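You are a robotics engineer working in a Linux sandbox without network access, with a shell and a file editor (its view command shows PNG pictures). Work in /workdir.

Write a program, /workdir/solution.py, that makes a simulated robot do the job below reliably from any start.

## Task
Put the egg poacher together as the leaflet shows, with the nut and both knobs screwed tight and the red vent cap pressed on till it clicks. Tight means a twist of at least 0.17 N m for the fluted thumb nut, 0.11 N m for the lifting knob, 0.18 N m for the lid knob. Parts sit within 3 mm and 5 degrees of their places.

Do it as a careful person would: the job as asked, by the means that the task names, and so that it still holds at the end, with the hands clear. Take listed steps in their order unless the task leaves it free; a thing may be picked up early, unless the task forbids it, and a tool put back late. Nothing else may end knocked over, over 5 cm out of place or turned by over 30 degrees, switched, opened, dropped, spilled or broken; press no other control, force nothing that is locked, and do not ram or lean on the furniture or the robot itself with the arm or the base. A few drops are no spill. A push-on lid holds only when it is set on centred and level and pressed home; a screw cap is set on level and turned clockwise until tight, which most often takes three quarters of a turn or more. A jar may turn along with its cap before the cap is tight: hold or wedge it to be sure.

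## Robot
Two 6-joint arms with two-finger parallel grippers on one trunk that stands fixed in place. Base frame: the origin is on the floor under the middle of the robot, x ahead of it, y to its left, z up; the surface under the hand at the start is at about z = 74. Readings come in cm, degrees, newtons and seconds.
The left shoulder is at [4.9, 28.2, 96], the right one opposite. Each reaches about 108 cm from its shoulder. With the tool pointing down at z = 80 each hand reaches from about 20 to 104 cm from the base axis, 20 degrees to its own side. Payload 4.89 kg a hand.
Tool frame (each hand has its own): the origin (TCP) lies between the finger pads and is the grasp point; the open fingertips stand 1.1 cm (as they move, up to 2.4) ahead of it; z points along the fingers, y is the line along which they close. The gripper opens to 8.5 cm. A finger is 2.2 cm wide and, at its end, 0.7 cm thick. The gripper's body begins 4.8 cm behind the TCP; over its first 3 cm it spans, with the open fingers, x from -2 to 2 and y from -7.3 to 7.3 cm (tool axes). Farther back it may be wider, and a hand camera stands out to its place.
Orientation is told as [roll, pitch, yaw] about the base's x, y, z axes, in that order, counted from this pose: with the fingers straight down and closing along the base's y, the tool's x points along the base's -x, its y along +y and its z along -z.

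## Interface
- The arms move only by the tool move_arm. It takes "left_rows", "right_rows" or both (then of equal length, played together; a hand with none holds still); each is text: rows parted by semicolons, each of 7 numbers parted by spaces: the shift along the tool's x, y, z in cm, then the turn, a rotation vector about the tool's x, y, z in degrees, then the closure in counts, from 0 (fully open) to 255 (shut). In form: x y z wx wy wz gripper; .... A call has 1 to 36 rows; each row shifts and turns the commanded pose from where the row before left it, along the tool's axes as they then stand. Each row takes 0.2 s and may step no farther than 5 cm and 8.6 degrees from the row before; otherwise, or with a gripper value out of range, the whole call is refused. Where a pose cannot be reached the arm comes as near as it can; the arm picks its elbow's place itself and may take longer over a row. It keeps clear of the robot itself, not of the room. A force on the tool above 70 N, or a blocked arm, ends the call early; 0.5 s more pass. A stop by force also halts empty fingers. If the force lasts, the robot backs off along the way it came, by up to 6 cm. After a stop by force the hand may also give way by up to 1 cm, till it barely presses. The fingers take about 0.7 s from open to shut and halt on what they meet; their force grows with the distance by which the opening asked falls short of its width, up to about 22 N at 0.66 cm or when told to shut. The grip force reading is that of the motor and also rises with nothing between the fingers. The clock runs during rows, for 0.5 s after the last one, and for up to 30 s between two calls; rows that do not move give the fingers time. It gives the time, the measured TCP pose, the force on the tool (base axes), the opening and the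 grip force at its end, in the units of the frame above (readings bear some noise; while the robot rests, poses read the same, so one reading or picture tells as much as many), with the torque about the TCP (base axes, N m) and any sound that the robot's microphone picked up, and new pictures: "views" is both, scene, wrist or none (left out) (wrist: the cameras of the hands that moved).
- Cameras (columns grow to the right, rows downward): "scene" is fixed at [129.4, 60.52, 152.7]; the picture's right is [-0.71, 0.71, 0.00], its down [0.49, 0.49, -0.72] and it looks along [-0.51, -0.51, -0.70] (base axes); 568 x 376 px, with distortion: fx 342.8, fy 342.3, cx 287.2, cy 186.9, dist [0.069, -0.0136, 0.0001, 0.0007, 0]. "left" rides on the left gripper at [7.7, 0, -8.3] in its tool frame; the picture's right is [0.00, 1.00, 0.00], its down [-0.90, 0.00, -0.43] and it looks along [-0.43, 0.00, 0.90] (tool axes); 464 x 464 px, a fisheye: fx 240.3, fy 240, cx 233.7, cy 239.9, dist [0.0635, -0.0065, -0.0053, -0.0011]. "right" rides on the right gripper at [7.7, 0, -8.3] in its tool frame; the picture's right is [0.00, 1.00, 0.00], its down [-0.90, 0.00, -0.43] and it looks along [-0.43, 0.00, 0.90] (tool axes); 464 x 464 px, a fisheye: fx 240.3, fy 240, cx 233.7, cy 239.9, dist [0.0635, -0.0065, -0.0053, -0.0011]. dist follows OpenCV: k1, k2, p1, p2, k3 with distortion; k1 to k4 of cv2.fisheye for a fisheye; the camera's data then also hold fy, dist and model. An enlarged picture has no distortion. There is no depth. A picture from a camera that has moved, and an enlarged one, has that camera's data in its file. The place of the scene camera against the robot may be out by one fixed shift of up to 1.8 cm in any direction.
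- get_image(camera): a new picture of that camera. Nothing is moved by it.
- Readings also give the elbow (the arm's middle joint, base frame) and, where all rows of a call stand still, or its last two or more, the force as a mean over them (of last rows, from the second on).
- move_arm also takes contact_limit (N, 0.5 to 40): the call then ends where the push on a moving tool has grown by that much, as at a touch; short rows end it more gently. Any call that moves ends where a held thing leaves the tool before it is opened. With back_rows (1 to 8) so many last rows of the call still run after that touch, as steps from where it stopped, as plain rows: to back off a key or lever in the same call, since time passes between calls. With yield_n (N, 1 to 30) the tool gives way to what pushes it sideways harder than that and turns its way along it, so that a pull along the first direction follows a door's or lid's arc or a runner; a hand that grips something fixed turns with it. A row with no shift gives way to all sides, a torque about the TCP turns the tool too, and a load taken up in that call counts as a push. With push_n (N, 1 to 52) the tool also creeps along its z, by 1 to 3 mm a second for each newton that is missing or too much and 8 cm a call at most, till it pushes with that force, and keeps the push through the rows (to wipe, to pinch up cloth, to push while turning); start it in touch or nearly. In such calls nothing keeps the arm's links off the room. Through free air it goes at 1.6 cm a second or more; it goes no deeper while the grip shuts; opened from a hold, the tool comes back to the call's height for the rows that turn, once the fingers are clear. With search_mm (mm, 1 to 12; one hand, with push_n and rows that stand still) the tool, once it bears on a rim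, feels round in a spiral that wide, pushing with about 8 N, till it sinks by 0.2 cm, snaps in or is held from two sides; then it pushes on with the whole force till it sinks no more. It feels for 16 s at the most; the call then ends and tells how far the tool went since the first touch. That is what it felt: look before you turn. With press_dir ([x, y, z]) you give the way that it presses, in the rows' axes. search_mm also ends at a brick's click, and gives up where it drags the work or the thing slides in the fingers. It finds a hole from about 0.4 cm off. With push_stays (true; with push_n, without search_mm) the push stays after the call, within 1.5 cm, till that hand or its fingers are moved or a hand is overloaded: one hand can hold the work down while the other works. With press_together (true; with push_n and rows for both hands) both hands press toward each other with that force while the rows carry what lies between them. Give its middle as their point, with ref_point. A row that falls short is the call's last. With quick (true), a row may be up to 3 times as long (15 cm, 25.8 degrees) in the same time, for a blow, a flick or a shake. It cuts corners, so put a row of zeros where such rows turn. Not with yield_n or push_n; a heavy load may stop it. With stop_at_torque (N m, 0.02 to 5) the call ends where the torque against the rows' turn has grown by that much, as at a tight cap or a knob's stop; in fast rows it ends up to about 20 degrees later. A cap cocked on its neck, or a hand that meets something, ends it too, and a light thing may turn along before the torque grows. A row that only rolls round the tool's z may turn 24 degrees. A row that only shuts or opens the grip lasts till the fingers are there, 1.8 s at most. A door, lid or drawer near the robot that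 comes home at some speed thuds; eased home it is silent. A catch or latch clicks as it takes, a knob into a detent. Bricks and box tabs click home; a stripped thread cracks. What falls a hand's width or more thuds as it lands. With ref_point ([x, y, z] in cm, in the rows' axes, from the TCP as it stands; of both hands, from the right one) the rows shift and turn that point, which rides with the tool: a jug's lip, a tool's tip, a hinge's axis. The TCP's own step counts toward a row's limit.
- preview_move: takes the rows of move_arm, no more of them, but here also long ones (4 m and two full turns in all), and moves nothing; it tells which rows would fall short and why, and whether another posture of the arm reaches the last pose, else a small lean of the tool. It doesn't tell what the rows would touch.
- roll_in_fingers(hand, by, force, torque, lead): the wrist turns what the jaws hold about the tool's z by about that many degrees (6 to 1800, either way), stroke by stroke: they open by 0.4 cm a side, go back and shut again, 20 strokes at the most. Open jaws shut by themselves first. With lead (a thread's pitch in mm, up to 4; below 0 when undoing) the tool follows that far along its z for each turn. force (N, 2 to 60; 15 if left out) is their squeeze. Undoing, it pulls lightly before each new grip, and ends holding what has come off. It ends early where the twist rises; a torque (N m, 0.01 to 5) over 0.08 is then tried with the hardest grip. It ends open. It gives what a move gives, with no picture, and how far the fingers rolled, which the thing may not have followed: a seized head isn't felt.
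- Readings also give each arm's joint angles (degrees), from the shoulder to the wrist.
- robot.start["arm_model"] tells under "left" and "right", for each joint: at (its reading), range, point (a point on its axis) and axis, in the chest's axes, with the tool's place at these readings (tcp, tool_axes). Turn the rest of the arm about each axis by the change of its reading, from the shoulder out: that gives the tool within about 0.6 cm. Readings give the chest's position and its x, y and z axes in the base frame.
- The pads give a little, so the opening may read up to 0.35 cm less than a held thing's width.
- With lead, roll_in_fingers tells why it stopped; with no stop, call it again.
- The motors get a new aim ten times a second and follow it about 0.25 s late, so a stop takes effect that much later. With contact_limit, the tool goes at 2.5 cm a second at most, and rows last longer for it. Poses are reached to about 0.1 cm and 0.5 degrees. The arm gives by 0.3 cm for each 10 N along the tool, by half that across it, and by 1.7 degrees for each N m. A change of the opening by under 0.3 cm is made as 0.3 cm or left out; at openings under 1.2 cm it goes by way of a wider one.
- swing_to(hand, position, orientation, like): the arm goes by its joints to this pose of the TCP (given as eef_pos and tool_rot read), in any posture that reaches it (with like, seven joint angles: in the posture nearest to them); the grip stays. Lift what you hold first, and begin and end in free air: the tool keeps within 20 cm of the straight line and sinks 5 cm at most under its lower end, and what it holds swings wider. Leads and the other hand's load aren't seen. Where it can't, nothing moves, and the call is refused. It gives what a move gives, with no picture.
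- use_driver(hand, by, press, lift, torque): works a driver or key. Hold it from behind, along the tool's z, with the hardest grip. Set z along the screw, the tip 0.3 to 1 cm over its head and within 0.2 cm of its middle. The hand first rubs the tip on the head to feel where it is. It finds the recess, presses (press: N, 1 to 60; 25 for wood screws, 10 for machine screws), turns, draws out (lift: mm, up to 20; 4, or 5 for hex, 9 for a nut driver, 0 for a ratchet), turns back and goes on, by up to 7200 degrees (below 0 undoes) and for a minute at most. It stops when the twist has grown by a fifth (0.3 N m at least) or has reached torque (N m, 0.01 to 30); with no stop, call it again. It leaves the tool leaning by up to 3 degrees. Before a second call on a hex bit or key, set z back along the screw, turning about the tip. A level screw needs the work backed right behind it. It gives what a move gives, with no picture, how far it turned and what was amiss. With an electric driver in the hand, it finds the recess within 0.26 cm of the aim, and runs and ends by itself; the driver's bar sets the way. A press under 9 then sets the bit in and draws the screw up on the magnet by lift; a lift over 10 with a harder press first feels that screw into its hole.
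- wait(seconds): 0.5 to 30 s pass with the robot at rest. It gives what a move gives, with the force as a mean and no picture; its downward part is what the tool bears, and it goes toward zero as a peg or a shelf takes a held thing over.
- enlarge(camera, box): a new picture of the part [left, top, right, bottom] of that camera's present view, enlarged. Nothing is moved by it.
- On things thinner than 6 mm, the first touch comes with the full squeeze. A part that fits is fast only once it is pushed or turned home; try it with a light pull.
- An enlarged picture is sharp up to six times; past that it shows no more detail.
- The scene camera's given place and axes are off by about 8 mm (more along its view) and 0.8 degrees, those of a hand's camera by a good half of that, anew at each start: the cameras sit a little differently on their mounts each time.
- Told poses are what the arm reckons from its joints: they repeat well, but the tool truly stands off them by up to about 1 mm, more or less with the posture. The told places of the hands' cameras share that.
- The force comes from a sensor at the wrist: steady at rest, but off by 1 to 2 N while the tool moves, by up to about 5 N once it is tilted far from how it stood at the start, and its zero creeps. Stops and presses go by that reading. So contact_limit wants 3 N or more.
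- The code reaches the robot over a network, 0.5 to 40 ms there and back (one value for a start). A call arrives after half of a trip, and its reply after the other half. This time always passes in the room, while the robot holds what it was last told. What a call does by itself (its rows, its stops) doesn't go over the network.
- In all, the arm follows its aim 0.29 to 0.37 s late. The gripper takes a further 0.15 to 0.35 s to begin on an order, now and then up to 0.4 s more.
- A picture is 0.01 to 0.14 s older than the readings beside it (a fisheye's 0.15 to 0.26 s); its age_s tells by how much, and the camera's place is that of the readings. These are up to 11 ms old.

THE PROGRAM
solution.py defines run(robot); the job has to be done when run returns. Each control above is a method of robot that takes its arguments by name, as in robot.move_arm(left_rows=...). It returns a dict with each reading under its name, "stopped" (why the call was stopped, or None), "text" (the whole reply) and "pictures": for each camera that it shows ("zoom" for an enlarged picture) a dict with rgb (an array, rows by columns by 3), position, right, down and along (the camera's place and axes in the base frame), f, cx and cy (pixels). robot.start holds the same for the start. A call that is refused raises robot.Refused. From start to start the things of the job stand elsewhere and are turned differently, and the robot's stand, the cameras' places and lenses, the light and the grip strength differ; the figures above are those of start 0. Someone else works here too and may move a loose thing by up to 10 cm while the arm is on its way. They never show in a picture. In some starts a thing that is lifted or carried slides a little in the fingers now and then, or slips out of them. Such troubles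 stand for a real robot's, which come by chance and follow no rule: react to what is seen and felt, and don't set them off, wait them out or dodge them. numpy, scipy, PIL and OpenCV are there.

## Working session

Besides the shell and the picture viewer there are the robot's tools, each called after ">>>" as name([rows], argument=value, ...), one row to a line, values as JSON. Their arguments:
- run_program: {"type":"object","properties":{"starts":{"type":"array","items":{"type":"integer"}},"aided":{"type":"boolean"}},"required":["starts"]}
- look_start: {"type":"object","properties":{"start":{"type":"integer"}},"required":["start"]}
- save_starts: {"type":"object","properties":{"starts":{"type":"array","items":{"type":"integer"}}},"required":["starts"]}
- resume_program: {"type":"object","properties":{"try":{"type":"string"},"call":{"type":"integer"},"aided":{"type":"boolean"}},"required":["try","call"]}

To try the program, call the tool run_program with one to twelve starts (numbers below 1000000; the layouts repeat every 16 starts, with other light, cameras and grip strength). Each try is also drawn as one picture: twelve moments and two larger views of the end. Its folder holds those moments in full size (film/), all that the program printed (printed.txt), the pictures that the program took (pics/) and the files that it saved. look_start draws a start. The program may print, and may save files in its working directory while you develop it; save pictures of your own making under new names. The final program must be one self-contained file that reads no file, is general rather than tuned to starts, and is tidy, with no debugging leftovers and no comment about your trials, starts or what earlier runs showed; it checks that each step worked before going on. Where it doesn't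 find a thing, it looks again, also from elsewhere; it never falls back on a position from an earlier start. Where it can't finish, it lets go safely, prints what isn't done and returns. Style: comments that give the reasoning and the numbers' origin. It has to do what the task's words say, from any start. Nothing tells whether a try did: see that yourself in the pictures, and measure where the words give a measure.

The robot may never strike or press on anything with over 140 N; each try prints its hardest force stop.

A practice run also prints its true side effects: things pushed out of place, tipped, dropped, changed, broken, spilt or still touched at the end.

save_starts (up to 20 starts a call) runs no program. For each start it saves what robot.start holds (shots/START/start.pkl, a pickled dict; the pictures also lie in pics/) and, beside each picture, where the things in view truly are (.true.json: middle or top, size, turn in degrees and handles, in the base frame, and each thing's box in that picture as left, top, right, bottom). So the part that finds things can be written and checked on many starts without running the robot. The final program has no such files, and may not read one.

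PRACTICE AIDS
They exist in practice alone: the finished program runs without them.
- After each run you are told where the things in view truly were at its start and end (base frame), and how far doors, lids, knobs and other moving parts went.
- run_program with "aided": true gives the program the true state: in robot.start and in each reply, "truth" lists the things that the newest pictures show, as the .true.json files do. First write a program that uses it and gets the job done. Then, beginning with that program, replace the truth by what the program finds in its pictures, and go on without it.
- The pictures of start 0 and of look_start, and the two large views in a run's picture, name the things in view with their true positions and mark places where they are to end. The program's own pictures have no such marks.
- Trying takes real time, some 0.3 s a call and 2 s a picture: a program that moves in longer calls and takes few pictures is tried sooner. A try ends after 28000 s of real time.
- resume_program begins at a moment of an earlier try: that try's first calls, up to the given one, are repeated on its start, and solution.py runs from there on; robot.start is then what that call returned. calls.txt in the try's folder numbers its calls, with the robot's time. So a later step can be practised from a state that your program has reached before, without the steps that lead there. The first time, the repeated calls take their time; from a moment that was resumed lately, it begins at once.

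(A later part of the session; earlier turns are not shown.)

```bash
cd /workdir; cat src/50_plan.py; cat build.py; ls dev
```

```text
# ----------------------------------------------------------------------------
# Planning: which hand takes a part with which grip, and by which way it goes
# ----------------------------------------------------------------------------

LEAST_ROOM = 0.12        # a grip may come this near to other things
TIP_ROOM = 0.08          # its fingertips this near to the table
WAY_ROOM = 1.5           # and an arm on its way this near
CRUISE = 7.5             # the hand crosses the table above any part that may have been moved there
BACK_OFF = 5.0           # the hand looks, and comes in, from this far behind a grip

SWEEP_GAP = 1.0          # the handle comes down this far from a part that it is to push

# goal is the pose in which the move leaves the part; draw is a shift along the table before it is lifted.
Move = namedtuple("Move", "cost hand grip goal draw", defaults=[None])
# A part is wanted in one of poses, held by one of grips; it comes there straight
# from the matching one of entries. With spins the wrist then has to screw it.
Goal = namedtuple("Goal", "poses entries grips spins costs", defaults=[False, 0.0])


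def place_balls(poses, balls):
    return np.einsum("mij,kj->mki", poses[:, :3, :3], balls[:, :3]) + poses[:, None, :3, 3]


def tips_height(tools, widths):
    """The height of the lowest corner of the fingertips, shut on these widths."""
    tips = np.array([(1.1, width / 2 + 0.7, tip_ahead(width)) for width in widths])
    return tools[:, 2, 3] + tools[:, 2, 2] * tips[:, 2] - (abs(tools[:, 2, :2]) * tips[:, :2]).sum(1)


def tiltings(kind, grip, tilt):
    """The turns from upright that give a held part this tilt. A pinched part is turned about the line
    between the pads. The handle, held by its faces, can only be rolled half way off its side, before
    a finger meets the table; but from 58 degrees of tilt it falls flat by itself."""
    closing = grip.hold[:3, 1]
    if abs(closing[2]) < 0.3:
        return [turn(*(t * closing)) for t in {tilt, -tilt}]
    askew = math.degrees(math.atan(closing[1] / closing[2]))
    return [turn(x=t + askew) for t in (tilt, -tilt) if kind is HANDLE and tilt >= 45]


class Planner:
    """Knows the table's height, the parts and the hands."""

    def __init__(self, hands, table):
        self.hands, self.table = hands, table
        self.parts = []
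        self.bare = None             # a polygon that is known to be table top
        self.blocked = []            # outlines on it where something unknown was felt
        self.random = np.random.default_rng(0)

    def the(self, kind):
        return next(part for part in self.parts if part.kind is kind)

    def supposing(self, parts):
        """A planner for a table with these parts on it."""
        other = copy.copy(self)
        other.parts = parts
        return other

    def room(self, points, radii, skip=()):
        """For each row of balls, the least room to the parts."""
        least = np.full(len(points), 9.0)
        radii = np.broadcast_to(radii, points.shape[:2])
        for part in self.parts:
            if part not in skip:
                far = np.linalg.norm(points - part.middle, axis=2) - radii
                rows, cols = np.nonzero(far < 1.5 * part.kind.shape.radius + 3)
                np.minimum.at(least, rows, part.distance(points[rows, cols]) - radii[rows, cols])
        return least

    def arm_room(self, hand, q, opening, skip=(), load=None):
        """The least room of arm, gripper and load (balls in the tool's frame)."""
        poses, gripper = hand.arm.poses(q), hand_balls(round(opening, 1))
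        links, radii = hand.arm.balls(q)
        balls = gripper if load is None else np.vstack([gripper, load])
        points, radii = np.concatenate([links, place_balls(poses, balls)], 1), np.r_[radii, balls[:, 3]]
        least = self.room(points, radii, skip)
        # Grips bring the pads close to the table on purpose; the rest keeps off it.
        height = points[..., 2] - radii - self.table
        height[:, links.shape[1]:links.shape[1] + PAD_BALLS + 20] += 1.0
        return np.minimum(least, height.min(1))

    def pose_costs(self, hand, poses, opening, skip=(), load=None):
        """Low where the hand has room and reach to spare; infinite where it can't be."""
        q, ok = hand.arm.solve(poses)
        costs = np.full(len(poses), np.inf)
        if ok.any():
            room = self.arm_room(hand, q[ok], opening, skip, load)
            elbow, roll = np.degrees(q[ok, 2]), abs(np.degrees(q[ok, 5]))
            strain = np.maximum(25 - elbow, 0) / 15 + np.maximum(roll - 140, 0) / 25 + roll / 400
            costs[ok] = np.where(room < LEAST_ROOM, np.inf, 2 * np.maximum(1.2 - room, 0) ** 2 + strain)
        return costs

    def column_costs(self, hand, part, grips, tools, backs):
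        """The cost of gripping or releasing at tools, coming from backs."""
        costs = np.zeros(len(grips))
        for opening in {g.opening for g in grips}:
            rows = np.array([g.opening == opening for g in grips])
            for share in (0.0, 1.0, 0.5):
                rows &= np.isfinite(costs)
                poses = tools[rows] + share * (backs[rows] - tools[rows])
                costs[rows] = np.maximum(costs[rows], self.pose_costs(hand, poses, opening, [part]))
        return costs

    def table_costs(self, hand, part, poses, grips):
        """The cost of each grip on the part as it lies at poses."""
        holds = np.array([g.hold for g in grips])
        poses = np.broadcast_to(poses, holds.shape)
        tools = poses @ holds
        backs = tools @ shift(z=-BACK_OFF)
        costs = self.column_costs(hand, part, grips, tools, backs)
        # The corners of the shut fingertips must clear the table,
        costs[tips_height(tools, [g.width for g in grips]) < self.table + TIP_ROOM] = np.inf
        # the camera and the gripper's body the part itself,
        rows, bulk = np.isfinite(costs), hand_balls(FULL_OPENING)[-4:]
        own = distance_to(part.kind.body, np.eye(4), place_balls(holds[rows], bulk)) - bulk[:, 3]
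        costs[rows] += np.where(own.min(1, initial=9) < 0.3, np.inf, 0)
        # and the part, as it is lifted, the things around it, unless it lies against them already.
        for share in (0.0, 0.3, 0.65, 1.0):
            rows = np.isfinite(costs)
            lifted = poses[rows] + share * (backs[rows] - tools[rows])
            room = self.room(place_balls(lifted, part.kind.balls), part.kind.balls[:, 3], [part])
            if not share:
                least = np.full(len(grips), np.nan)
                least[rows] = np.minimum(room - 0.3, 0)
            else:
                costs[rows] += np.where(room < least[rows], np.inf, 0.3 * np.maximum(0.8 - room, 0))
        # After a miss, a grip of another kind is tried.
        for missed_by, tool in part.misses:
            alike = (abs(tools - tool)[:, :3] < [0.4, 0.4, 0.4, 1.5]).all((1, 2))
            costs += 1.5 * (missed_by is hand) * alike
        return costs + [g.cost for g in grips]

    def goal_costs(self, hand, part, grip, goal):
        """The cost of putting the part into each of the goal's poses."""
        tools = goal.poses @ grip.hold
        costs = goal.costs + self.column_costs(hand, part, [grip] * len(tools), tools, goal.entries @ grip.hold)
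        if goal.spins:       # the wrist will turn clockwise from here, by strokes
            for angle in (40, 80, 120):
                rows = np.isfinite(costs)
                costs[rows] += 0.2 * self.pose_costs(hand, tools[rows] @ turn(z=angle), grip.opening, [part])
        return costs

    def direct(self, part, pose, goal, hands=None):
        """The best way to take the part from pose straight to its place, or None."""
        best, grips = Move(np.inf, None, None, None), goal.grips
        for hand in hands or self.hands:
            costs = self.table_costs(hand, part, pose, grips)
            for k in np.argsort(costs):
                if costs[k] + np.min(goal.costs) >= best.cost:
                    break
                after = self.goal_costs(hand, part, grips[k], goal)
                if costs[k] + after.min() < best.cost:
                    best = Move(costs[k] + after.min(), hand, grips[k], goal.poses[after.argmin()])
        return best if best.hand else None

    def ease(self, part):
        """The cost of the best grip on a part where it lies."""
        return min(self.table_costs(hand, part, part.pose, part.kind.grips).min() for hand in self.hands)

    def free_places(self, part, pose):
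        """Spots for the part on known table top; for each the poses in twelve turns, and their room."""
        low, cell = self.bare.min(0) - 12, 0.5

        def cells(points):
            return np.rint((points[..., :2] - low) / cell).astype(np.int32)

        ground = np.zeros(cells(self.bare.max(0) + 12)[::-1], np.uint8)
        cv2.fillConvexPoly(ground, cells(self.bare), 1)
        inside = cv2.distanceTransform(ground, cv2.DIST_L2, 5) * cell
        ground[:] = 1
        taken = [apply(other.pose, other.kind.shape.corners) for other in self.parts if other is not part]
        # The handle will stand out over the table and shut in what lies below it.
        taken.append(apply(self.the(PAN).pose @ HANDLE_SEAT, block(-2, 19, -4, 4, 0, 0)))
        for corners in self.blocked + taken:
            cv2.fillConvexPoly(ground, cv2.convexHull(cells(corners)), 0)
        apart = cv2.distanceTransform(ground, cv2.DIST_L2, 5) * cell
        spots = np.argwhere(inside[::6, ::6] > 2)[:, ::-1] * 6 * cell + low
        centred = shift(*-part.kind.shape.middle[:2])
        turns = np.array([level(0, 0, 0, yaw_of(pose) + a) @ centred for a in range(0, 360, 30)])
        balls = part.kind.balls
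        col, row = np.moveaxis(cells(place_balls(turns, balls)[None, ..., :2] + spots[:, None, None]), -1, 0)
        rooms = np.where(inside[row, col].min(2) > 0, (apart[row, col] - balls[:, 3]).min(2), 0)
        return [(spot, shift(*spot, self.table) @ turns, room) for spot, room in zip(spots, rooms) if room.max() > 1.5]

    def set_downs(self, part, pose, places):
        """For each place in turn, the ways to move the part there from pose, the best first."""
        takes = []
        for hand in self.hands:
            costs = self.table_costs(hand, part, pose, part.kind.grips)
            takes += [(costs[k], hand, part.kind.grips[k]) for k in np.argsort(costs)[:4] if np.isfinite(costs[k])]
        turned = np.minimum(np.arange(12), 12 - np.arange(12)) / 20
        for _, poses, rooms in places if takes else []:
            free, moves = rooms > 1.5, []
            for cost, hand, grip in takes:
                costs = cost + turned[free] + self.table_costs(hand, part, poses[free], [grip] * free.sum())
                costs += np.maximum(4 - rooms[free], 0) / 3
                moves += [Move(c, hand, grip, p) for c, p in zip(costs, poses[free]) if c < np.inf]
            yield sorted(moves, key=lambda move: move.cost)

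    def fitters(self, part, goal):
        """The hands that could put the part in its place at all."""
        grips = sorted(goal.grips, key=lambda g: g.cost)
        return [hand for hand in self.hands if any(self.goal_costs(hand, part, g, goal).min() < np.inf for g in grips)]

    def detour(self, part, pose, goal, depth=2):
        """The first move of a way that sets the part down and takes it anew:
        from far off it is fetched with leaning fingers, or passed between hands."""
        hands = self.fitters(part, goal)
        here = apply(pose, part.kind.shape.middle)[:2]

        def dislike(place):
            spot, _, rooms = place
            stretch = {hand: math.dist(spot, hand.arm.shoulder[:2]) for hand in self.hands}
            # Upright fingers reach 90 cm from a shoulder; 80 leaves the elbow high.
            return (math.dist(spot, here) + 4 * max(min(stretch[hand] for hand in hands) - 80, 0)
                    + (len(hands) == 1) * max(max(stretch.values()) - 85, 0) + 5 * max(4 - rooms.max(), 0))

        if not hands:
            return None
        found, halfway = [], []
        for moves in self.set_downs(part, pose, sorted(self.free_places(part, pose), key=dislike)[:60]):
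            halfway += moves[:1]
            for move in moves[:5]:
                then = self.direct(part, move.goal, goal, hands)
                if then:
                    found.append(move._replace(cost=move.cost + then.cost))
                    break
            if len(found) >= 5:
                break
        if not found and depth > 1:
            for move in sorted(halfway, key=lambda move: move.cost)[:6]:
                then = self.detour(part, move.goal, goal, depth - 1)
                if then:
                    return move._replace(cost=move.cost + then.cost + 2)
        return min(found, key=lambda move: move.cost, default=None)

    def takes(self, part):
        """The grips that can be had on a fallen part, as moves without a goal; the best come first."""
        grips = list(part.kind.grips) if tilt_of(part.pose) < 45 else EDGEWISE_GRIPS * (part.kind is HANDLE)
        grips += fallen_grips(part.kind, part.pose) if part.kind.girth else []
        moves = [Move(cost, hand, grip, None) for hand in self.hands if grips
                 for cost, grip in zip(self.table_costs(hand, part, part.pose, grips), grips) if cost < np.inf]
        return sorted(moves or self.draws(part, grips), key=lambda move: move.cost)

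    def draws(self, part, grips):
        """The shortest moves that draw a part out from under something, such as the pan's bracket."""
        def within_reach(hand, pose, grips):
            tools = np.array([pose @ grip.hold for grip in grips]).reshape(-1, 4, 4)
            costs = self.column_costs(hand, part, grips, tools, tools @ shift(z=-BACK_OFF))
            return [grip for grip, cost in zip(grips, costs) if cost < np.inf]

        balls, moves = part.kind.balls, []
        first = {hand: within_reach(hand, part.pose, grips) for hand in self.hands}
        for length in (3, 6, 9):
            for heading, hand in itertools.product(range(0, 360, 30), self.hands):
                path = np.array([shift(*far * turn(z=heading)[:3, 0]) for far in np.linspace(0, length, 7)])
                room = self.room(place_balls(path @ part.pose, balls), balls[:, 3], [part])
                free = first[hand] if room.min() > min(room[0] - 0.1, 0.1) else []
                for step in path[2::2]:
                    free = within_reach(hand, step @ part.pose, free)
                costs = self.table_costs(hand, part, path[-1] @ part.pose, free) if free else []
                moves += [Move(cost, hand, grip, None, path[-1]) for cost, grip in zip(costs, free) if cost < np.inf]
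            if moves:
                break
        return moves

    def stand(self, part, takes):
        """The best way to set a part down near by with one of these grips, and as nearly
        upright as the hand can lean. What can't be stood up at once is laid with its
        top toward the robot, from where the next grip can do more."""
        places, around = self.free_places(part, part.pose), {}
        for hand in {move.hand for move in takes}:
            dislikes = [math.dist(spot, part.middle[:2]) / 20 + max(math.dist(spot, hand.arm.shoulder[:2]) - 78, 0) / 4
                        + max(4 - rooms.max(), 0) / 3 for spot, _, rooms in places]
            around[hand] = [(pose, dislikes[k] + max(3 - room, 0) / 3) for k in np.argsort(dislikes)[:30]
                            for pose, room in zip(*places[k][1:]) if room > 1.5]
        for tilt in (0, 10, 25, 45, 70, 90, 120, None):
            if tilt is None:     # as it lies
                turns = [(move, shift(*-part.pose[:3, 3]) @ part.pose) for move in takes]
            else:
                turns = [(move, T) for move in takes for T in tiltings(part.kind, move.grip, tilt)]
            # The gripper's body meets the table when the fingers lean by 70 degrees.
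            turns = [(move, part.kind.shape.resting(T, 0)) for move, T in turns
                     if tilt_of(T @ move.grip.hold) > 110 and around[move.hand]]
            unlike, found = {}, []
            for move, T in turns:
                tool = T @ move.grip.hold
                if tips_height(tool[None], [move.grip.width])[0] > TIP_ROOM:
                    unlike.setdefault((move.hand, *tool[2, :3].round(2)), (move, T))
            for move, T in list(unlike.values())[:16]:
                poses, costs = map(np.array, zip(*around[move.hand]))
                poses = poses @ T
                outward = (poses[:, :2, 2] * (poses[:, :2, 3] - move.hand.arm.shoulder[:2])).sum(1) / 80
                costs += move.cost + outward + self.table_costs(move.hand, part, poses, [move.grip] * len(poses))
                found += [move._replace(cost=costs.min(), goal=poses[costs.argmin()])] * bool(costs.min() < np.inf)
            if found:
                return min(found, key=lambda move: move.cost)
        raise Trouble(f"no way was found to move the {part.kind.name}")

    def ease_alone(self, part, pose):
        """How easy a grip would be at pose with the other loose parts out of the way."""
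        moved = Part(part.kind, pose)
        return self.supposing([moved] + [other for other in self.parts if not other.loose]).ease(moved)

    def sweeps(self, part):
        """The strokes with the handle that would push a part to where it is easier to grip, as a
        goal: they begin at its poses and end at its entries, and cost what the grip then would."""
        handle, ease = self.the(HANDLE), self.ease_alone(part, part.pose)
        # The handle pushes with a side, 3 cm from either end, or less surely with an end.
        faces = [(turn(z=90 * side) @ shift(-x, 1.3 * side), 0) for side in (1, -1) for x in (2.0, 13.5)]
        faces += [(shift(-16.7), 0.7), (turn(z=180) @ shift(1.1), 0.7)]
        strokes = []
        for heading, length in itertools.product(range(0, 360, 15), (6, 8.5, 11)):
            way = level(*part.pose[:3, 3], heading)
            path = np.array([shift(*(far * way[:3, 0])) for far in np.linspace(0, length, 7)])
            moved = shift(*(length - SWEEP_GAP) * way[:3, 0]) @ part.pose
            room = self.room(place_balls(path[2:] @ part.pose, part.kind.balls), part.kind.balls[:, 3], [part, handle])
            if room.min() < 0.3 or cv2.pointPolygonTest(self.bare.astype(np.float32), moved[:2, 3], False) < 0:
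                continue
            then = self.ease_alone(part, moved)
            for face, cost in faces if then < ease - 0.5 else []:
                poses = path @ way @ shift(-part.kind.shape.radius - SWEEP_GAP) @ face
                if self.room(place_balls(poses, HANDLE.balls), HANDLE.balls[:, 3], [part, handle]).min() > 0.3:
                    strokes.append((poses[0], poses[-1], then + cost))
        if strokes:
            starts, ends, costs = map(np.array, zip(*strokes))
            goal = Goal(starts, ends, [g for g in HANDLE.grips if abs(g.hold[2, 1]) < 0.01], costs=costs)
            if self.direct(handle, handle.pose, goal) or self.detour(handle, handle.pose, goal):
                return goal
        return None

    def lifted_posture(self, hand, pose, height):
        """The posture that far above pose, drawn in toward the shoulder as need be."""
        inward = np.r_[hand.arm.shoulder[:2] - pose[:2, 3], 0]
        poses = np.array([shift(*(inward * k / np.linalg.norm(inward) + height * UP)) @ pose for k in range(0, 16)])
        q, _ = hand.arm.solve(poses)
        return q[np.argmax(q[:, 2] > math.radians(14))]

    def way(self, hand, start, goal, opening, skip=(), load=None):
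        """Poses from start to goal. The arm goes by its joints, which keeps it
        within reach, and as low as the things on the table allow."""
        ends, _ = hand.arm.solve(np.array([start, goal]))
        other = next(other for other in self.hands if other is not hand)
        (theirs, radii), bulk = other.arm.balls(other.posture), hand_balls(FULL_OPENING)[-4:]
        theirs = np.vstack([theirs, apply(other.pose, bulk[:, :3]), other.pose[:3, 3]])
        radii = np.r_[radii, bulk[:, 3], 7]      # the last ball holds the open fingers

        def room(q):
            least = self.arm_room(hand, q, opening, skip, load)
            ours, our_radii = hand.arm.balls(q)
            ours = np.concatenate([ours, hand.arm.poses(q)[:, None, :3, 3]], 1)
            apart = np.linalg.norm(ours[:, :, None] - theirs, axis=3) - np.r_[our_radii, 10][:, None] - radii
            return np.minimum(least, apart.min((1, 2)))

        def through(vias):
            knots = np.array([ends[0], *vias, ends[1]])
            poses = hand.arm.poses(knots)
            steps = [math.ceil(max(gap(a, b)[0] / 1.2, np.degrees(abs(qb - qa)).max() / 4, 1))
                     for a, b, qa, qb in zip(poses, poses[1:], knots, knots[1:])]
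            return np.vstack([knots[:1]] + [np.linspace(a, b, n + 1)[1:] for a, b, n in zip(knots, knots[1:], steps)])

        def candidates():
            yield []
            for up, down in sorted(itertools.product((0, 3, 7, 12, 18, 26, 34), repeat=2), key=sum)[1:]:
                yield [self.lifted_posture(hand, start, up), self.lifted_posture(hand, goal, down)]
            for _ in range(250):
                vias = [self.lifted_posture(hand, shift(*self.random.normal(0, 7, 2)) @ pose,
                                            self.random.uniform(0, 30)) for pose in (start, goal)]
                for via in vias:
                    via[3:5] *= self.random.random()
                    via[5] = ends[0, 5] + (ends[1, 5] - ends[0, 5]) * self.random.random()
                yield vias

        def height(poses):
            balls = np.vstack([hand_balls(round(opening, 1))] + [load] * (load is not None))
            return (place_balls(poses, balls)[..., 2] - balls[:, 3]).min(1) - self.table

        at_ends, end_heights = room(ends) - 0.1, height(np.array([start, goal])) - 0.3
        for tried, vias in enumerate(candidates()):
            q = through(vias)
            poses = hand.arm.poses(q)
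            # Near a low or cramped end, what is asked for grows from what that end has.
            from_ends = [np.linalg.norm(poses[:, :3, 3] - pose[:3, 3], axis=1) for pose in (start, goal)]
            cruise = np.minimum(CRUISE, np.min([h + 0.4 * d for h, d in zip(end_heights, from_ends)], 0))
            if tried < 100 and (height(poses) < cruise).any():
                continue
            needed = np.min([a + 0.15 * np.maximum(d - 2, 0) for a, d in zip(at_ends, from_ends)], 0)
            needed = np.minimum(needed, WAY_ROOM)
            if (room(q[::4]) >= needed[::4]).all() and (room(q) >= needed).all():
                return poses
        return None


import sys,glob
s=''.join(open(f).read() for f in sorted(glob.glob('/workdir/src/[0-9]*.py'))).rstrip()+'\n'
for f in sys.argv[1:]: s+=open('/workdir/dev/'+f+'.py').read()
open('/workdir/solution.py','w').write(s)
compile(s,'solution.py','exec')
base0.py
c0.py
c1.py
c2.py
c3.py
c4.py
c5.py
c6.py
c7.py
c8.py
d1.py
e1.py
e2.py
e3.py
e4.py
e5.py
e6.py
ed.py
f1.py
f2.py
f3.py
g1.py
g2.py
g3.py
g4.py
g5.py
g6.py
g7.py
g8.py
hook.py
hv.py
ih.py
ins.pkl
lay.py
leaf.py
lf.py
lg.sh
lib.py
ln.py
mont.py
mounts.pkl
q1.py
resume.txt
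s1.py
s2.py
s3.py
st.py
stats.py
survey
sv.py
t1.py
tp.py
tr.py
truth.py
tw.py
x1.py
x2.py
x3.py
x4.py
x5.py
x6.py
x7.py
x8.py
x9.py
xa.py
xl.py
xp.py
xq.py
```

```bash
cd /workdir; grep -v "^  #\|^    ev\|see settled" runs/061_start113/log.txt | cut -c1-220 | head -150
```

```text
FIND nut
CLUES [67.  23.  75.2]2.5:0.60 [67.  17.  75.2]2.5:0.60 [63.1 37.1 75.2]2.5:0.58 [64.3 11.6 75.2]2.5:0.51 [68.8  0.2 75.7]9.0:0.20 [68.8  0.2 79.2]9.0:0.20 [68.8  0.2 82.2]9.0:0.20 (0s)
hint (69.57 23.23 75.83 y2.2 t116.5) 1.00 (1s)
hint (67.82 17.92 76.26 y-4.3 t115.5) 0.87 (1s)
hint (61.38 40.03 76.37 y124.0 t126.8) 0.90 (1s)
hint (65.76 11.77 74.82 y9.0 t60.1) 0.76 (1s)
hint (77.55 -0.75 76.52 y-13.6 t127.4) 0.48 (4s)
hint (75.38 1.92 77.76 y5.4 t53.9) 0.54 (4s)
hint (68.57 -1.22 84.03 y-65.5 t100.4) 0.20 (2s)
EXAMINE (69.57 23.23 75.83 y2.2 t116.5)
see examine nut (68.92 22.34 75.55 y0.2 t127.2) moved [-0.34 0.34 -0.01 0.40 -0.82 -10.72] share 0.19
EXAMINED False (68.92 22.34 75.55 y0.2 t127.2) fallen True (14s)
EXAMINE (67.82 17.92 76.26 y-4.3 t115.5)
see examine nut (67.91 16.98 73.95 y18.0 t12.3) moved [-0.02 0.00 0.00 -0.04 0.22 0.33] share 0.11
EXAMINED False (67.91 16.98 73.95 y18.0 t12.3) fallen True (19s)
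EXAMINE (65.76 11.77 74.82 y9.0 t60.1)
see examine nut (68.34 12.33 74.16 y21.3 t23.1) moved [-0.01 0.00 0.00 -0.16 0.10 -0.39] share 0.26
EXAMINED False (68.34 12.33 74.16 y21.3 t23.1) fallen True (18s)
CLUES [66.5 13.3 75.2]2.5:0.33 [66.6 10.2 82. ]2.5:0.33 [66.5 19.9 75.2]2.5:0.26 [59.  15.1 75.2]2.5:0.26 [68.8  0.2 75.7]9.0:0.20 [68.8  0.2 79.2]9.0:0.20 [68.8  0.2 82.2]9.0:0.20 (0s)
hint (65.79 16.00 75.29 y-0.4 t89.5) 0.46 (1s)
hint (64.98 11.94 81.86 y-0.0 t89.7) 0.50 (1s)
hint (69.62 21.72 75.30 y1.4 t90.8) 1.02 (1s)
hint (57.41 15.75 74.71 y32.9 t61.3) 0.31 (1s)
hint (78.10 0.32 75.83 y1.9 t101.4) 0.47 (4s)
hint (76.43 -3.78 79.98 y-20.9 t105.0) 0.51 (6s)
hint (79.15 -0.57 80.42 y0.2 t89.5) 0.53 (6s)
EXAMINE (69.62 21.72 75.30 y1.4 t90.8)
see examine nut (67.14 20.53 73.81 y-8.9 t7.6) moved [0.05 0.05 -0.16 -0.08 0.27 -8.79] share 0.06
EXAMINED False (67.14 20.53 73.81 y-8.9 t7.6) fallen True (14s)
CLUES [41.3 25.2 75.2]2.5:0.47 [68.9 45.3 75.2]2.5:0.45 [31.4 21.6 75.2]2.5:0.45 [31.6 21.6 75.5]2.5:0.45 [42.9 24.3 87.2]2.5:0.45 [66.5 15.3 75.2]2.5:0.38 [68.8  0.2 75.7]9.0:0.20 [68.8  0.2 79.2]9.0:0.20 [68.8  0.2 82.
hint (40.46 21.21 75.45 y87.9 t89.6) 0.85 (1s)
EXAMINE (40.46 21.21 75.45 y87.9 t89.6)
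see examine nut (42.96 22.24 74.53 y9.6 t47.2) moved [0.02 0.02 -0.03 0.75 0.01 3.24] share 0.12
EXAMINED False (42.96 22.24 74.53 y9.6 t47.2) fallen True (16s)
CLUES [66.5 11.9 75.2]2.5:0.59 [66.8 16.7 75.2]2.5:0.58 [66.8 22.1 75.2]2.5:0.53 [62.9 37.1 75.2]2.5:0.41 [68.8  0.2 75.7]9.0:0.20 [68.8  0.2 79.2]9.0:0.20 [68.8  0.2 82.2]9.0:0.20 (0s)
hint (65.46 12.23 74.81 y-3.3 t69.0) 0.92 (1s)
hint (65.73 17.69 74.72 y1.4 t61.9) 0.93 (1s)
hint (69.41 23.13 75.33 y6.0 t101.2) 0.91 (1s)
hint (61.81 39.99 76.15 y120.8 t125.8) 0.75 (1s)
EXAMINE (65.46 12.23 74.81 y-3.3 t69.0)
see examine nut (67.82 13.03 73.98 y17.5 t6.8) moved [0.04 -0.05 -0.01 -1.19 -0.27 1.01] share 0.21
EXAMINED False (67.82 13.03 73.98 y17.5 t6.8) fallen True (15s)
EXAMINE (65.73 17.69 74.72 y1.4 t61.9)
see examine nut (68.78 19.69 76.70 y11.5 t122.9) moved [0.55 -0.16 0.00 -0.27 -0.28 14.61] share 0.12
EXAMINED False (68.78 19.69 76.70 y11.5 t122.9) fallen True (20s)
EXAMINE (69.41 23.13 75.33 y6.0 t101.2)
see examine nut (69.23 21.53 76.19 y7.7 t128.4) moved [-0.05 0.05 0.00 0.26 0.46 0.84] share 0.11
EXAMINED False (69.23 21.53 76.19 y7.7 t128.4) fallen True (19s)
CLUES [64.2 37.2 75.2]2.5:0.40 [69.3 44.1 75.2]2.5:0.30 [72.6 43.8 75.2]2.5:0.26 [68.8  0.2 75.7]9.0:0.20 [68.8  0.2 79.2]9.0:0.20 [68.8  0.2 82.2]9.0:0.20 (0s)
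hint (68.29 45.46 74.51 y-2.5 t56.1) 0.76 (1s)
hint (70.25 44.40 74.61 y2.2 t49.3) 0.61 (1s)
EXAMINE (68.29 45.46 74.51 y-2.5 t56.1)
see examine nut (68.47 45.51 73.92 y-22.7 t42.6) moved [-0.12 0.29 -0.04 0.11 0.65 -14.30] share 0.26
EXAMINED False (68.47 45.51 73.92 y-22.7 t42.6) fallen True (14s)
EXAMINE (70.25 44.40 74.61 y2.2 t49.3)
see examine nut (72.41 44.75 74.31 y8.1 t27.6) moved [-0.13 0.25 -0.02 0.34 0.24 8.43] share 0.20
EXAMINED False (72.41 44.75 74.31 y8.1 t27.6) fallen True (18s)
CLUES [68.5 28.2 75.2]2.5:0.60 [59.5 23.1 75.2]2.5:0.45 [88.9 64.5 75.2]2.5:0.43 [82.  64.5 75.2]2.5:0.43 [68.8  0.2 75.7]9.0:0.20 [68.8  0.2 79.2]9.0:0.20 [68.8  0.2 82.2]9.0:0.20 (0s)
hint (68.03 27.71 74.67 y-18.5 t55.7) 0.69 (1s)
hint (57.56 22.94 74.53 y20.8 t59.2) 0.62 (1s)
hint (87.51 67.01 76.32 y-169.5 t120.3) 0.63 (4s)
hint (80.39 66.83 76.57 y151.9 t119.6) 0.83 (1s)
EXAMINE (68.03 27.71 74.67 y-18.5 t55.7)
see examine nut (70.33 26.34 74.71 y3.4 t56.1) moved [-0.01 0.01 0.01 0.36 0.47 0.63] share 0.08
EXAMINED False (70.33 26.34 74.71 y3.4 t56.1) fallen True (17s)
EXAMINE (57.56 22.94 74.53 y20.8 t59.2)
see examine nut (56.05 21.31 74.62 y-7.4 t37.4) moved [-0.02 -0.01 -0.08 0.03 -0.11 -1.34] share 0.13
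EXAMINED False (56.05 21.31 74.62 y-7.4 t37.4) fallen True (20s)
EXAMINE (80.39 66.83 76.57 y151.9 t119.6)
see examine nut (79.82 65.34 74.39 y-30.7 t44.9) moved [0.01 -0.13 -0.12 -0.75 -0.21 -22.30] share 0.14
EXAMINED False (79.82 65.34 74.39 y-30.7 t44.9) fallen True (23s)
CLUES [66.7 27.7 75.2]2.5:0.60 [28.6 28.6 75.2]2.5:0.60 [32.2 23.5 75.2]2.5:0.60 [32.3 23.6 75.5]2.5:0.60 [55.6 84.7 75.2]2.5:0.60 [68.8  0.2 75.7]9.0:0.20 [68.8  0.2 79.2]9.0:0.20 [68.8  0.2 82.2]9.0:0.20 (0s)
hint (67.46 25.97 75.16 y-20.2 t83.4) 0.75 (1s)
hint (34.05 24.76 76.32 y-153.2 t119.6) 0.93 (1s)
hint (32.63 24.87 76.64 y158.9 t119.5) 0.94 (1s)
EXAMINE (67.46 25.97 75.16 y-20.2 t83.4)
see examine nut (66.96 24.71 74.31 y4.0 t41.4) moved [-0.02 -0.01 -0.01 -0.77 0.02 4.62] share 0.11
EXAMINED False (66.96 24.71 74.31 y4.0 t41.4) fallen True (19s)
EXAMINE (34.05 24.76 76.32 y-153.2 t119.6)
TROUBLE in examine : a move was refused: row 1 steps farther than a row can; nothing moved
EXAMINE (32.63 24.87 76.64 y158.9 t119.5)
see examine nut (32.21 22.93 74.89 y-8.4 t58.4) moved [-0.00 0.01 0.00 0.10 -0.06 0.39] share 0.27
EXAMINED False (32.21 22.93 74.89 y-8.4 t58.4) fallen True (19s)
CLUES [19.1 21.2 75.2]2.5:0.60 [66.2 15.5 75.2]2.5:0.60 [ 29.9 -16.6  75.2]2.5:0.60 [29.6 66.2 75.2]2.5:0.60 [68.8  0.2 75.7]9.0:0.20 [68.8  0.2 79.2]9.0:0.20 [68.8  0.2 82.2]9.0:0.20 (0s)
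hint (20.80 21.38 74.41 y-4.3 t26.8) 0.97 (1s)
hint (27.52 67.51 75.42 y-0.0 t90.0) 0.87 (1s)
EXAMINE (20.80 21.38 74.41 y-4.3 t26.8)
see examine nut (20.06 21.01 73.94 y-23.9 t5.6) moved [-0.06 0.02 -0.04 0.15 0.26 -14.01] share 0.12
EXAMINED False (20.06 21.01 73.94 y-23.9 t5.6) fallen True (16s)
EXAMINE (27.52 67.51 75.42 y-0.0 t90.0)
see examine nut (30.66 66.60 74.43 y22.8 t54.2) moved [-0.04 0.07 -0.00 0.18 -0.18 -0.23] share 0.14
EXAMINED False (30.66 66.60 74.43 y22.8 t54.2) fallen True (23s)
CLUES [66.5 15.7 75.2]2.5:0.49 [85.7 63.7 75.2]2.5:0.42 [66.8 26.2 75.2]2.5:0.41 [66.5 19.  75.2]2.5:0.41 [68.8  0.2 75.7]9.0:0.20 [68.8  0.2 79.2]9.0:0.20 [68.8  0.2 82.2]9.0:0.20 (0s)
hint (84.64 66.20 76.32 y173.8 t130.8) 0.65 (1s)
hint (66.91 23.42 75.08 y4.9 t87.5) 0.47 (1s)
hint (68.18 16.55 75.27 y-0.0 t94.4) 0.81 (1s)
EXAMINE (68.18 16.55 75.27 y-0.0 t94.4)
see examine nut (66.58 17.48 74.70 y2.9 t52.2) moved [-0.07 0.08 0.00 0.10 -0.93 4.53] share 0.26
EXAMINED False (66.58 17.48 74.70 y2.9 t52.2) fallen True (14s)
EXAMINE (84.64 66.20 76.32 y173.8 t130.8)
see examine nut (86.40 65.54 74.33 y12.3 t45.2) moved [0.02 0.06 -0.00 2.15 0.00 0.05] share 0.15
EXAMINED False (86.40 65.54 74.33 y12.3 t45.2) fallen True (19s)
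CLUES [66.7 18.7 75.2]2.5:0.36 [66.4 12.7 75.2]2.5:0.36 [60.7 38.5 75.2]2.5:0.27 [66.4 21.7 75.2]2.5:0.26 [68.8  0.2 75.7]9.0:0.20 [68.8  0.2 79.2]9.0:0.20 [68.8  0.2 82.2]9.0:0.20 (0s)
CLUES [57.8 88.8 75.2]2.5:0.60 [67.7 28.5 75.2]2.5:0.60 [53.6 86.4 75.2]2.5:0.60 [59.9 99.3 75.2]2.5:0.60 [68.8  0.2 75.7]9.0:0.20 [68.8  0.2 79.2]9.0:0.20 [68.8  0.2 82.2]9.0:0.20 (0s)
hint (54.93 87.63 74.85 y11.8 t67.3) 0.99 (1s)
hint (57.33 86.87 75.38 y22.8 t90.3) 0.94 (1s)
EXAMINE (54.93 87.63 74.85 y11.8 t67.3)
see examine nut (55.62 87.92 74.68 y-11.2 t56.3) moved [-0.03 -0.01 0.02 -2.42 -2.26 6.08] share 0.20
EXAMINED False (55.62 87.92 74.68 y-11.2 t56.3) fallen True (17s)
EXAMINE (57.33 86.87 75.38 y22.8 t90.3)
see examine nut (53.81 88.79 75.16 y12.4 t89.1) moved [0.01 -0.00 -0.01 -0.15 -1.28 -7.32] share 0.22
EXAMINED False (53.81 88.79 75.16 y12.4 t89.1) fallen True (19s)
CLUES [72.  43.9 75.2]2.5:0.60 [107.4  65.8  75.2]2.5:0.53 [84.6 63.7 75.2]2.5:0.40 [89.1 63.7 75.2]2.5:0.39 [68.8  0.2 75.7]9.0:0.20 [68.8  0.2 79.2]9.0:0.20 [68.8  0.2 82.2]9.0:0.20 (0s)
hint (71.76 47.40 76.09 y-121.1 t121.7) 0.97 (1s)
hint (110.00 67.20 76.21 y2.2 t117.0) 0.77 (1s)
EXAMINE (71.76 47.40 76.09 y-121.1 t121.7)
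see examine nut (68.28 47.27 73.91 y5.2 t57.3) moved [-0.05 0.05 -0.01 0.08 1.17 -1.18] share 0.43
EXAMINED False (68.28 47.27 73.91 y5.2 t57.3) fallen True (14s)
EXAMINE (110.00 67.20 76.21 y2.2 t117.0)
see examine nut (107.85 67.62 74.32 y17.7 t45.7) moved [-0.00 0.02 -0.08 -0.02 0.61 2.37] share 0.21
EXAMINED False (107.85 67.62 74.32 y17.7 t45.7) fallen True (14s)
CLUES [53.  90.2 75.2]2.5:0.60 [16.1 54.2 75.2]2.5:0.60 [59.3 99.5 75.2]2.5:0.60 [54.8 86.  75.2]2.5:0.60 [68.8  0.2 75.7]9.0:0.20 [68.8  0.2 79.2]9.0:0.20 [68.8  0.2 82.2]9.0:0.20 (0s)
hint (54.15 86.72 75.00 y-11.1 t65.9) 1.05 (1s)
hint (61.29 101.99 74.31 y17.6 t60.3) 1.02 (1s)
hint (57.09 87.16 74.43 y11.2 t40.0) 1.04 (1s)
EXAMINE (54.15 86.72 75.00 y-11.1 t65.9)
see examine nut (52.76 88.42 73.98 y13.8 t0.0) moved [-0.13 0.00 0.00 0.00 0.00 3.21] share 0.18
EXAMINED False (52.76 88.42 73.98 y13.8 t0.0) fallen False (18s)
EXAMINE (57.09 87.16 74.43 y11.2 t40.0)
see examine nut (56.76 86.89 74.41 y8.7 t46.1) moved [-0.01 0.02 0.00 0.62 0.50 -1.92] share 0.22
EXAMINED False (56.76 86.89 74.41 y8.7 t46.1) fallen True (23s)
EXAMINE (61.29 101.99 74.31 y17.6 t60.3)
TROUBLE in examine : the left arm was stopped: stopped in row 2 (left hand): the force on the tool passed its limit at 95 N (the readings are from after the stop); the commanded pose is now the measured one
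CLUES [66.2 13.4 75.2]2.5:0.60 [66.5 20.6 75.2]2.5:0.60 [66.5 17.3 75.2]2.5:0.51 [ 64.4 -60.1  75.2]2.5:0.43 [68.8  0.2 75.7]9.0:0.20 [68.8  0.2 79.2]9.0:0.20 [68.8  0.2 82.2]9.0:0.20 (0s)
CLUES [65.6 -9.8 75.2]2.5:0.31 [62.9 -8.3 75.2]2.5:0.23 [65.  -8.9 82. ]2.5:0.23 [ 79.7 -56.   75.2]2.5:0.22 [68.8  0.2 75.7]9.0:0.20 [68.8  0.2 79.2]9.0:0.20 [68.8  0.2 82.2]9.0:0.20 (0s)
hint (63.99 -9.52 75.15 y48.5 t80.7) 0.72 (1s)
hint (64.19 -8.45 75.27 y75.2 t93.6) 0.54 (1s)
hint (65.58 -10.10 80.97 y68.8 t90.6) 0.68 (1s)
EXAMINE (63.99 -9.52 75.15 y48.5 t80.7)
see examine nut (65.02 -6.77 74.45 y-5.2 t37.0) moved [0.06 -0.01 -0.01 0.20 -0.34 0.25] share 0.22
EXAMINED False (65.02 -6.77 74.45 y-5.2 t37.0) fallen True (20s)
EXAMINE (65.58 -10.10 80.97 y68.8 t90.6)
see examine nut (69.34 -9.07 81.65 y-4.5 t10.4) moved [-0.00 0.00 0.02 0.20 -0.26 -6.07] share 0.13
EXAMINED False (69.34 -9.07 81.65 y-4.5 t10.4) fallen True (23s)
CLUES [ 65.6 -77.5  75.2]2.5:0.60 [ 79.7 -77.2  75.2]2.5:0.60 [ 89.  -66.4  75.2]2.5:0.56 [ 91.1 -71.5  75.2]2.5:0.54 [68.8  0.2 75.7]9.0:0.20 [68.8  0.2 79.2]9.0:0.20 [68.8  0.2 82.2]9.0:0.20 (0s)
hint (80.64 -78.87 74.78 y0.2 t22.6) 0.99 (1s)
hint (89.48 -68.59 75.16 y22.3 t90.2) 0.79 (1s)
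hint (91.21 -72.54 74.95 y16.0 t87.0) 0.78 (1s)
EXAMINE (80.64 -78.87 74.78 y0.2 t22.6)
see examine nut (79.59 -78.52 73.98 y-20.3 t0.0) moved [-0.04 0.00 0.00 0.00 0.00 -7.06] share 0.12
```

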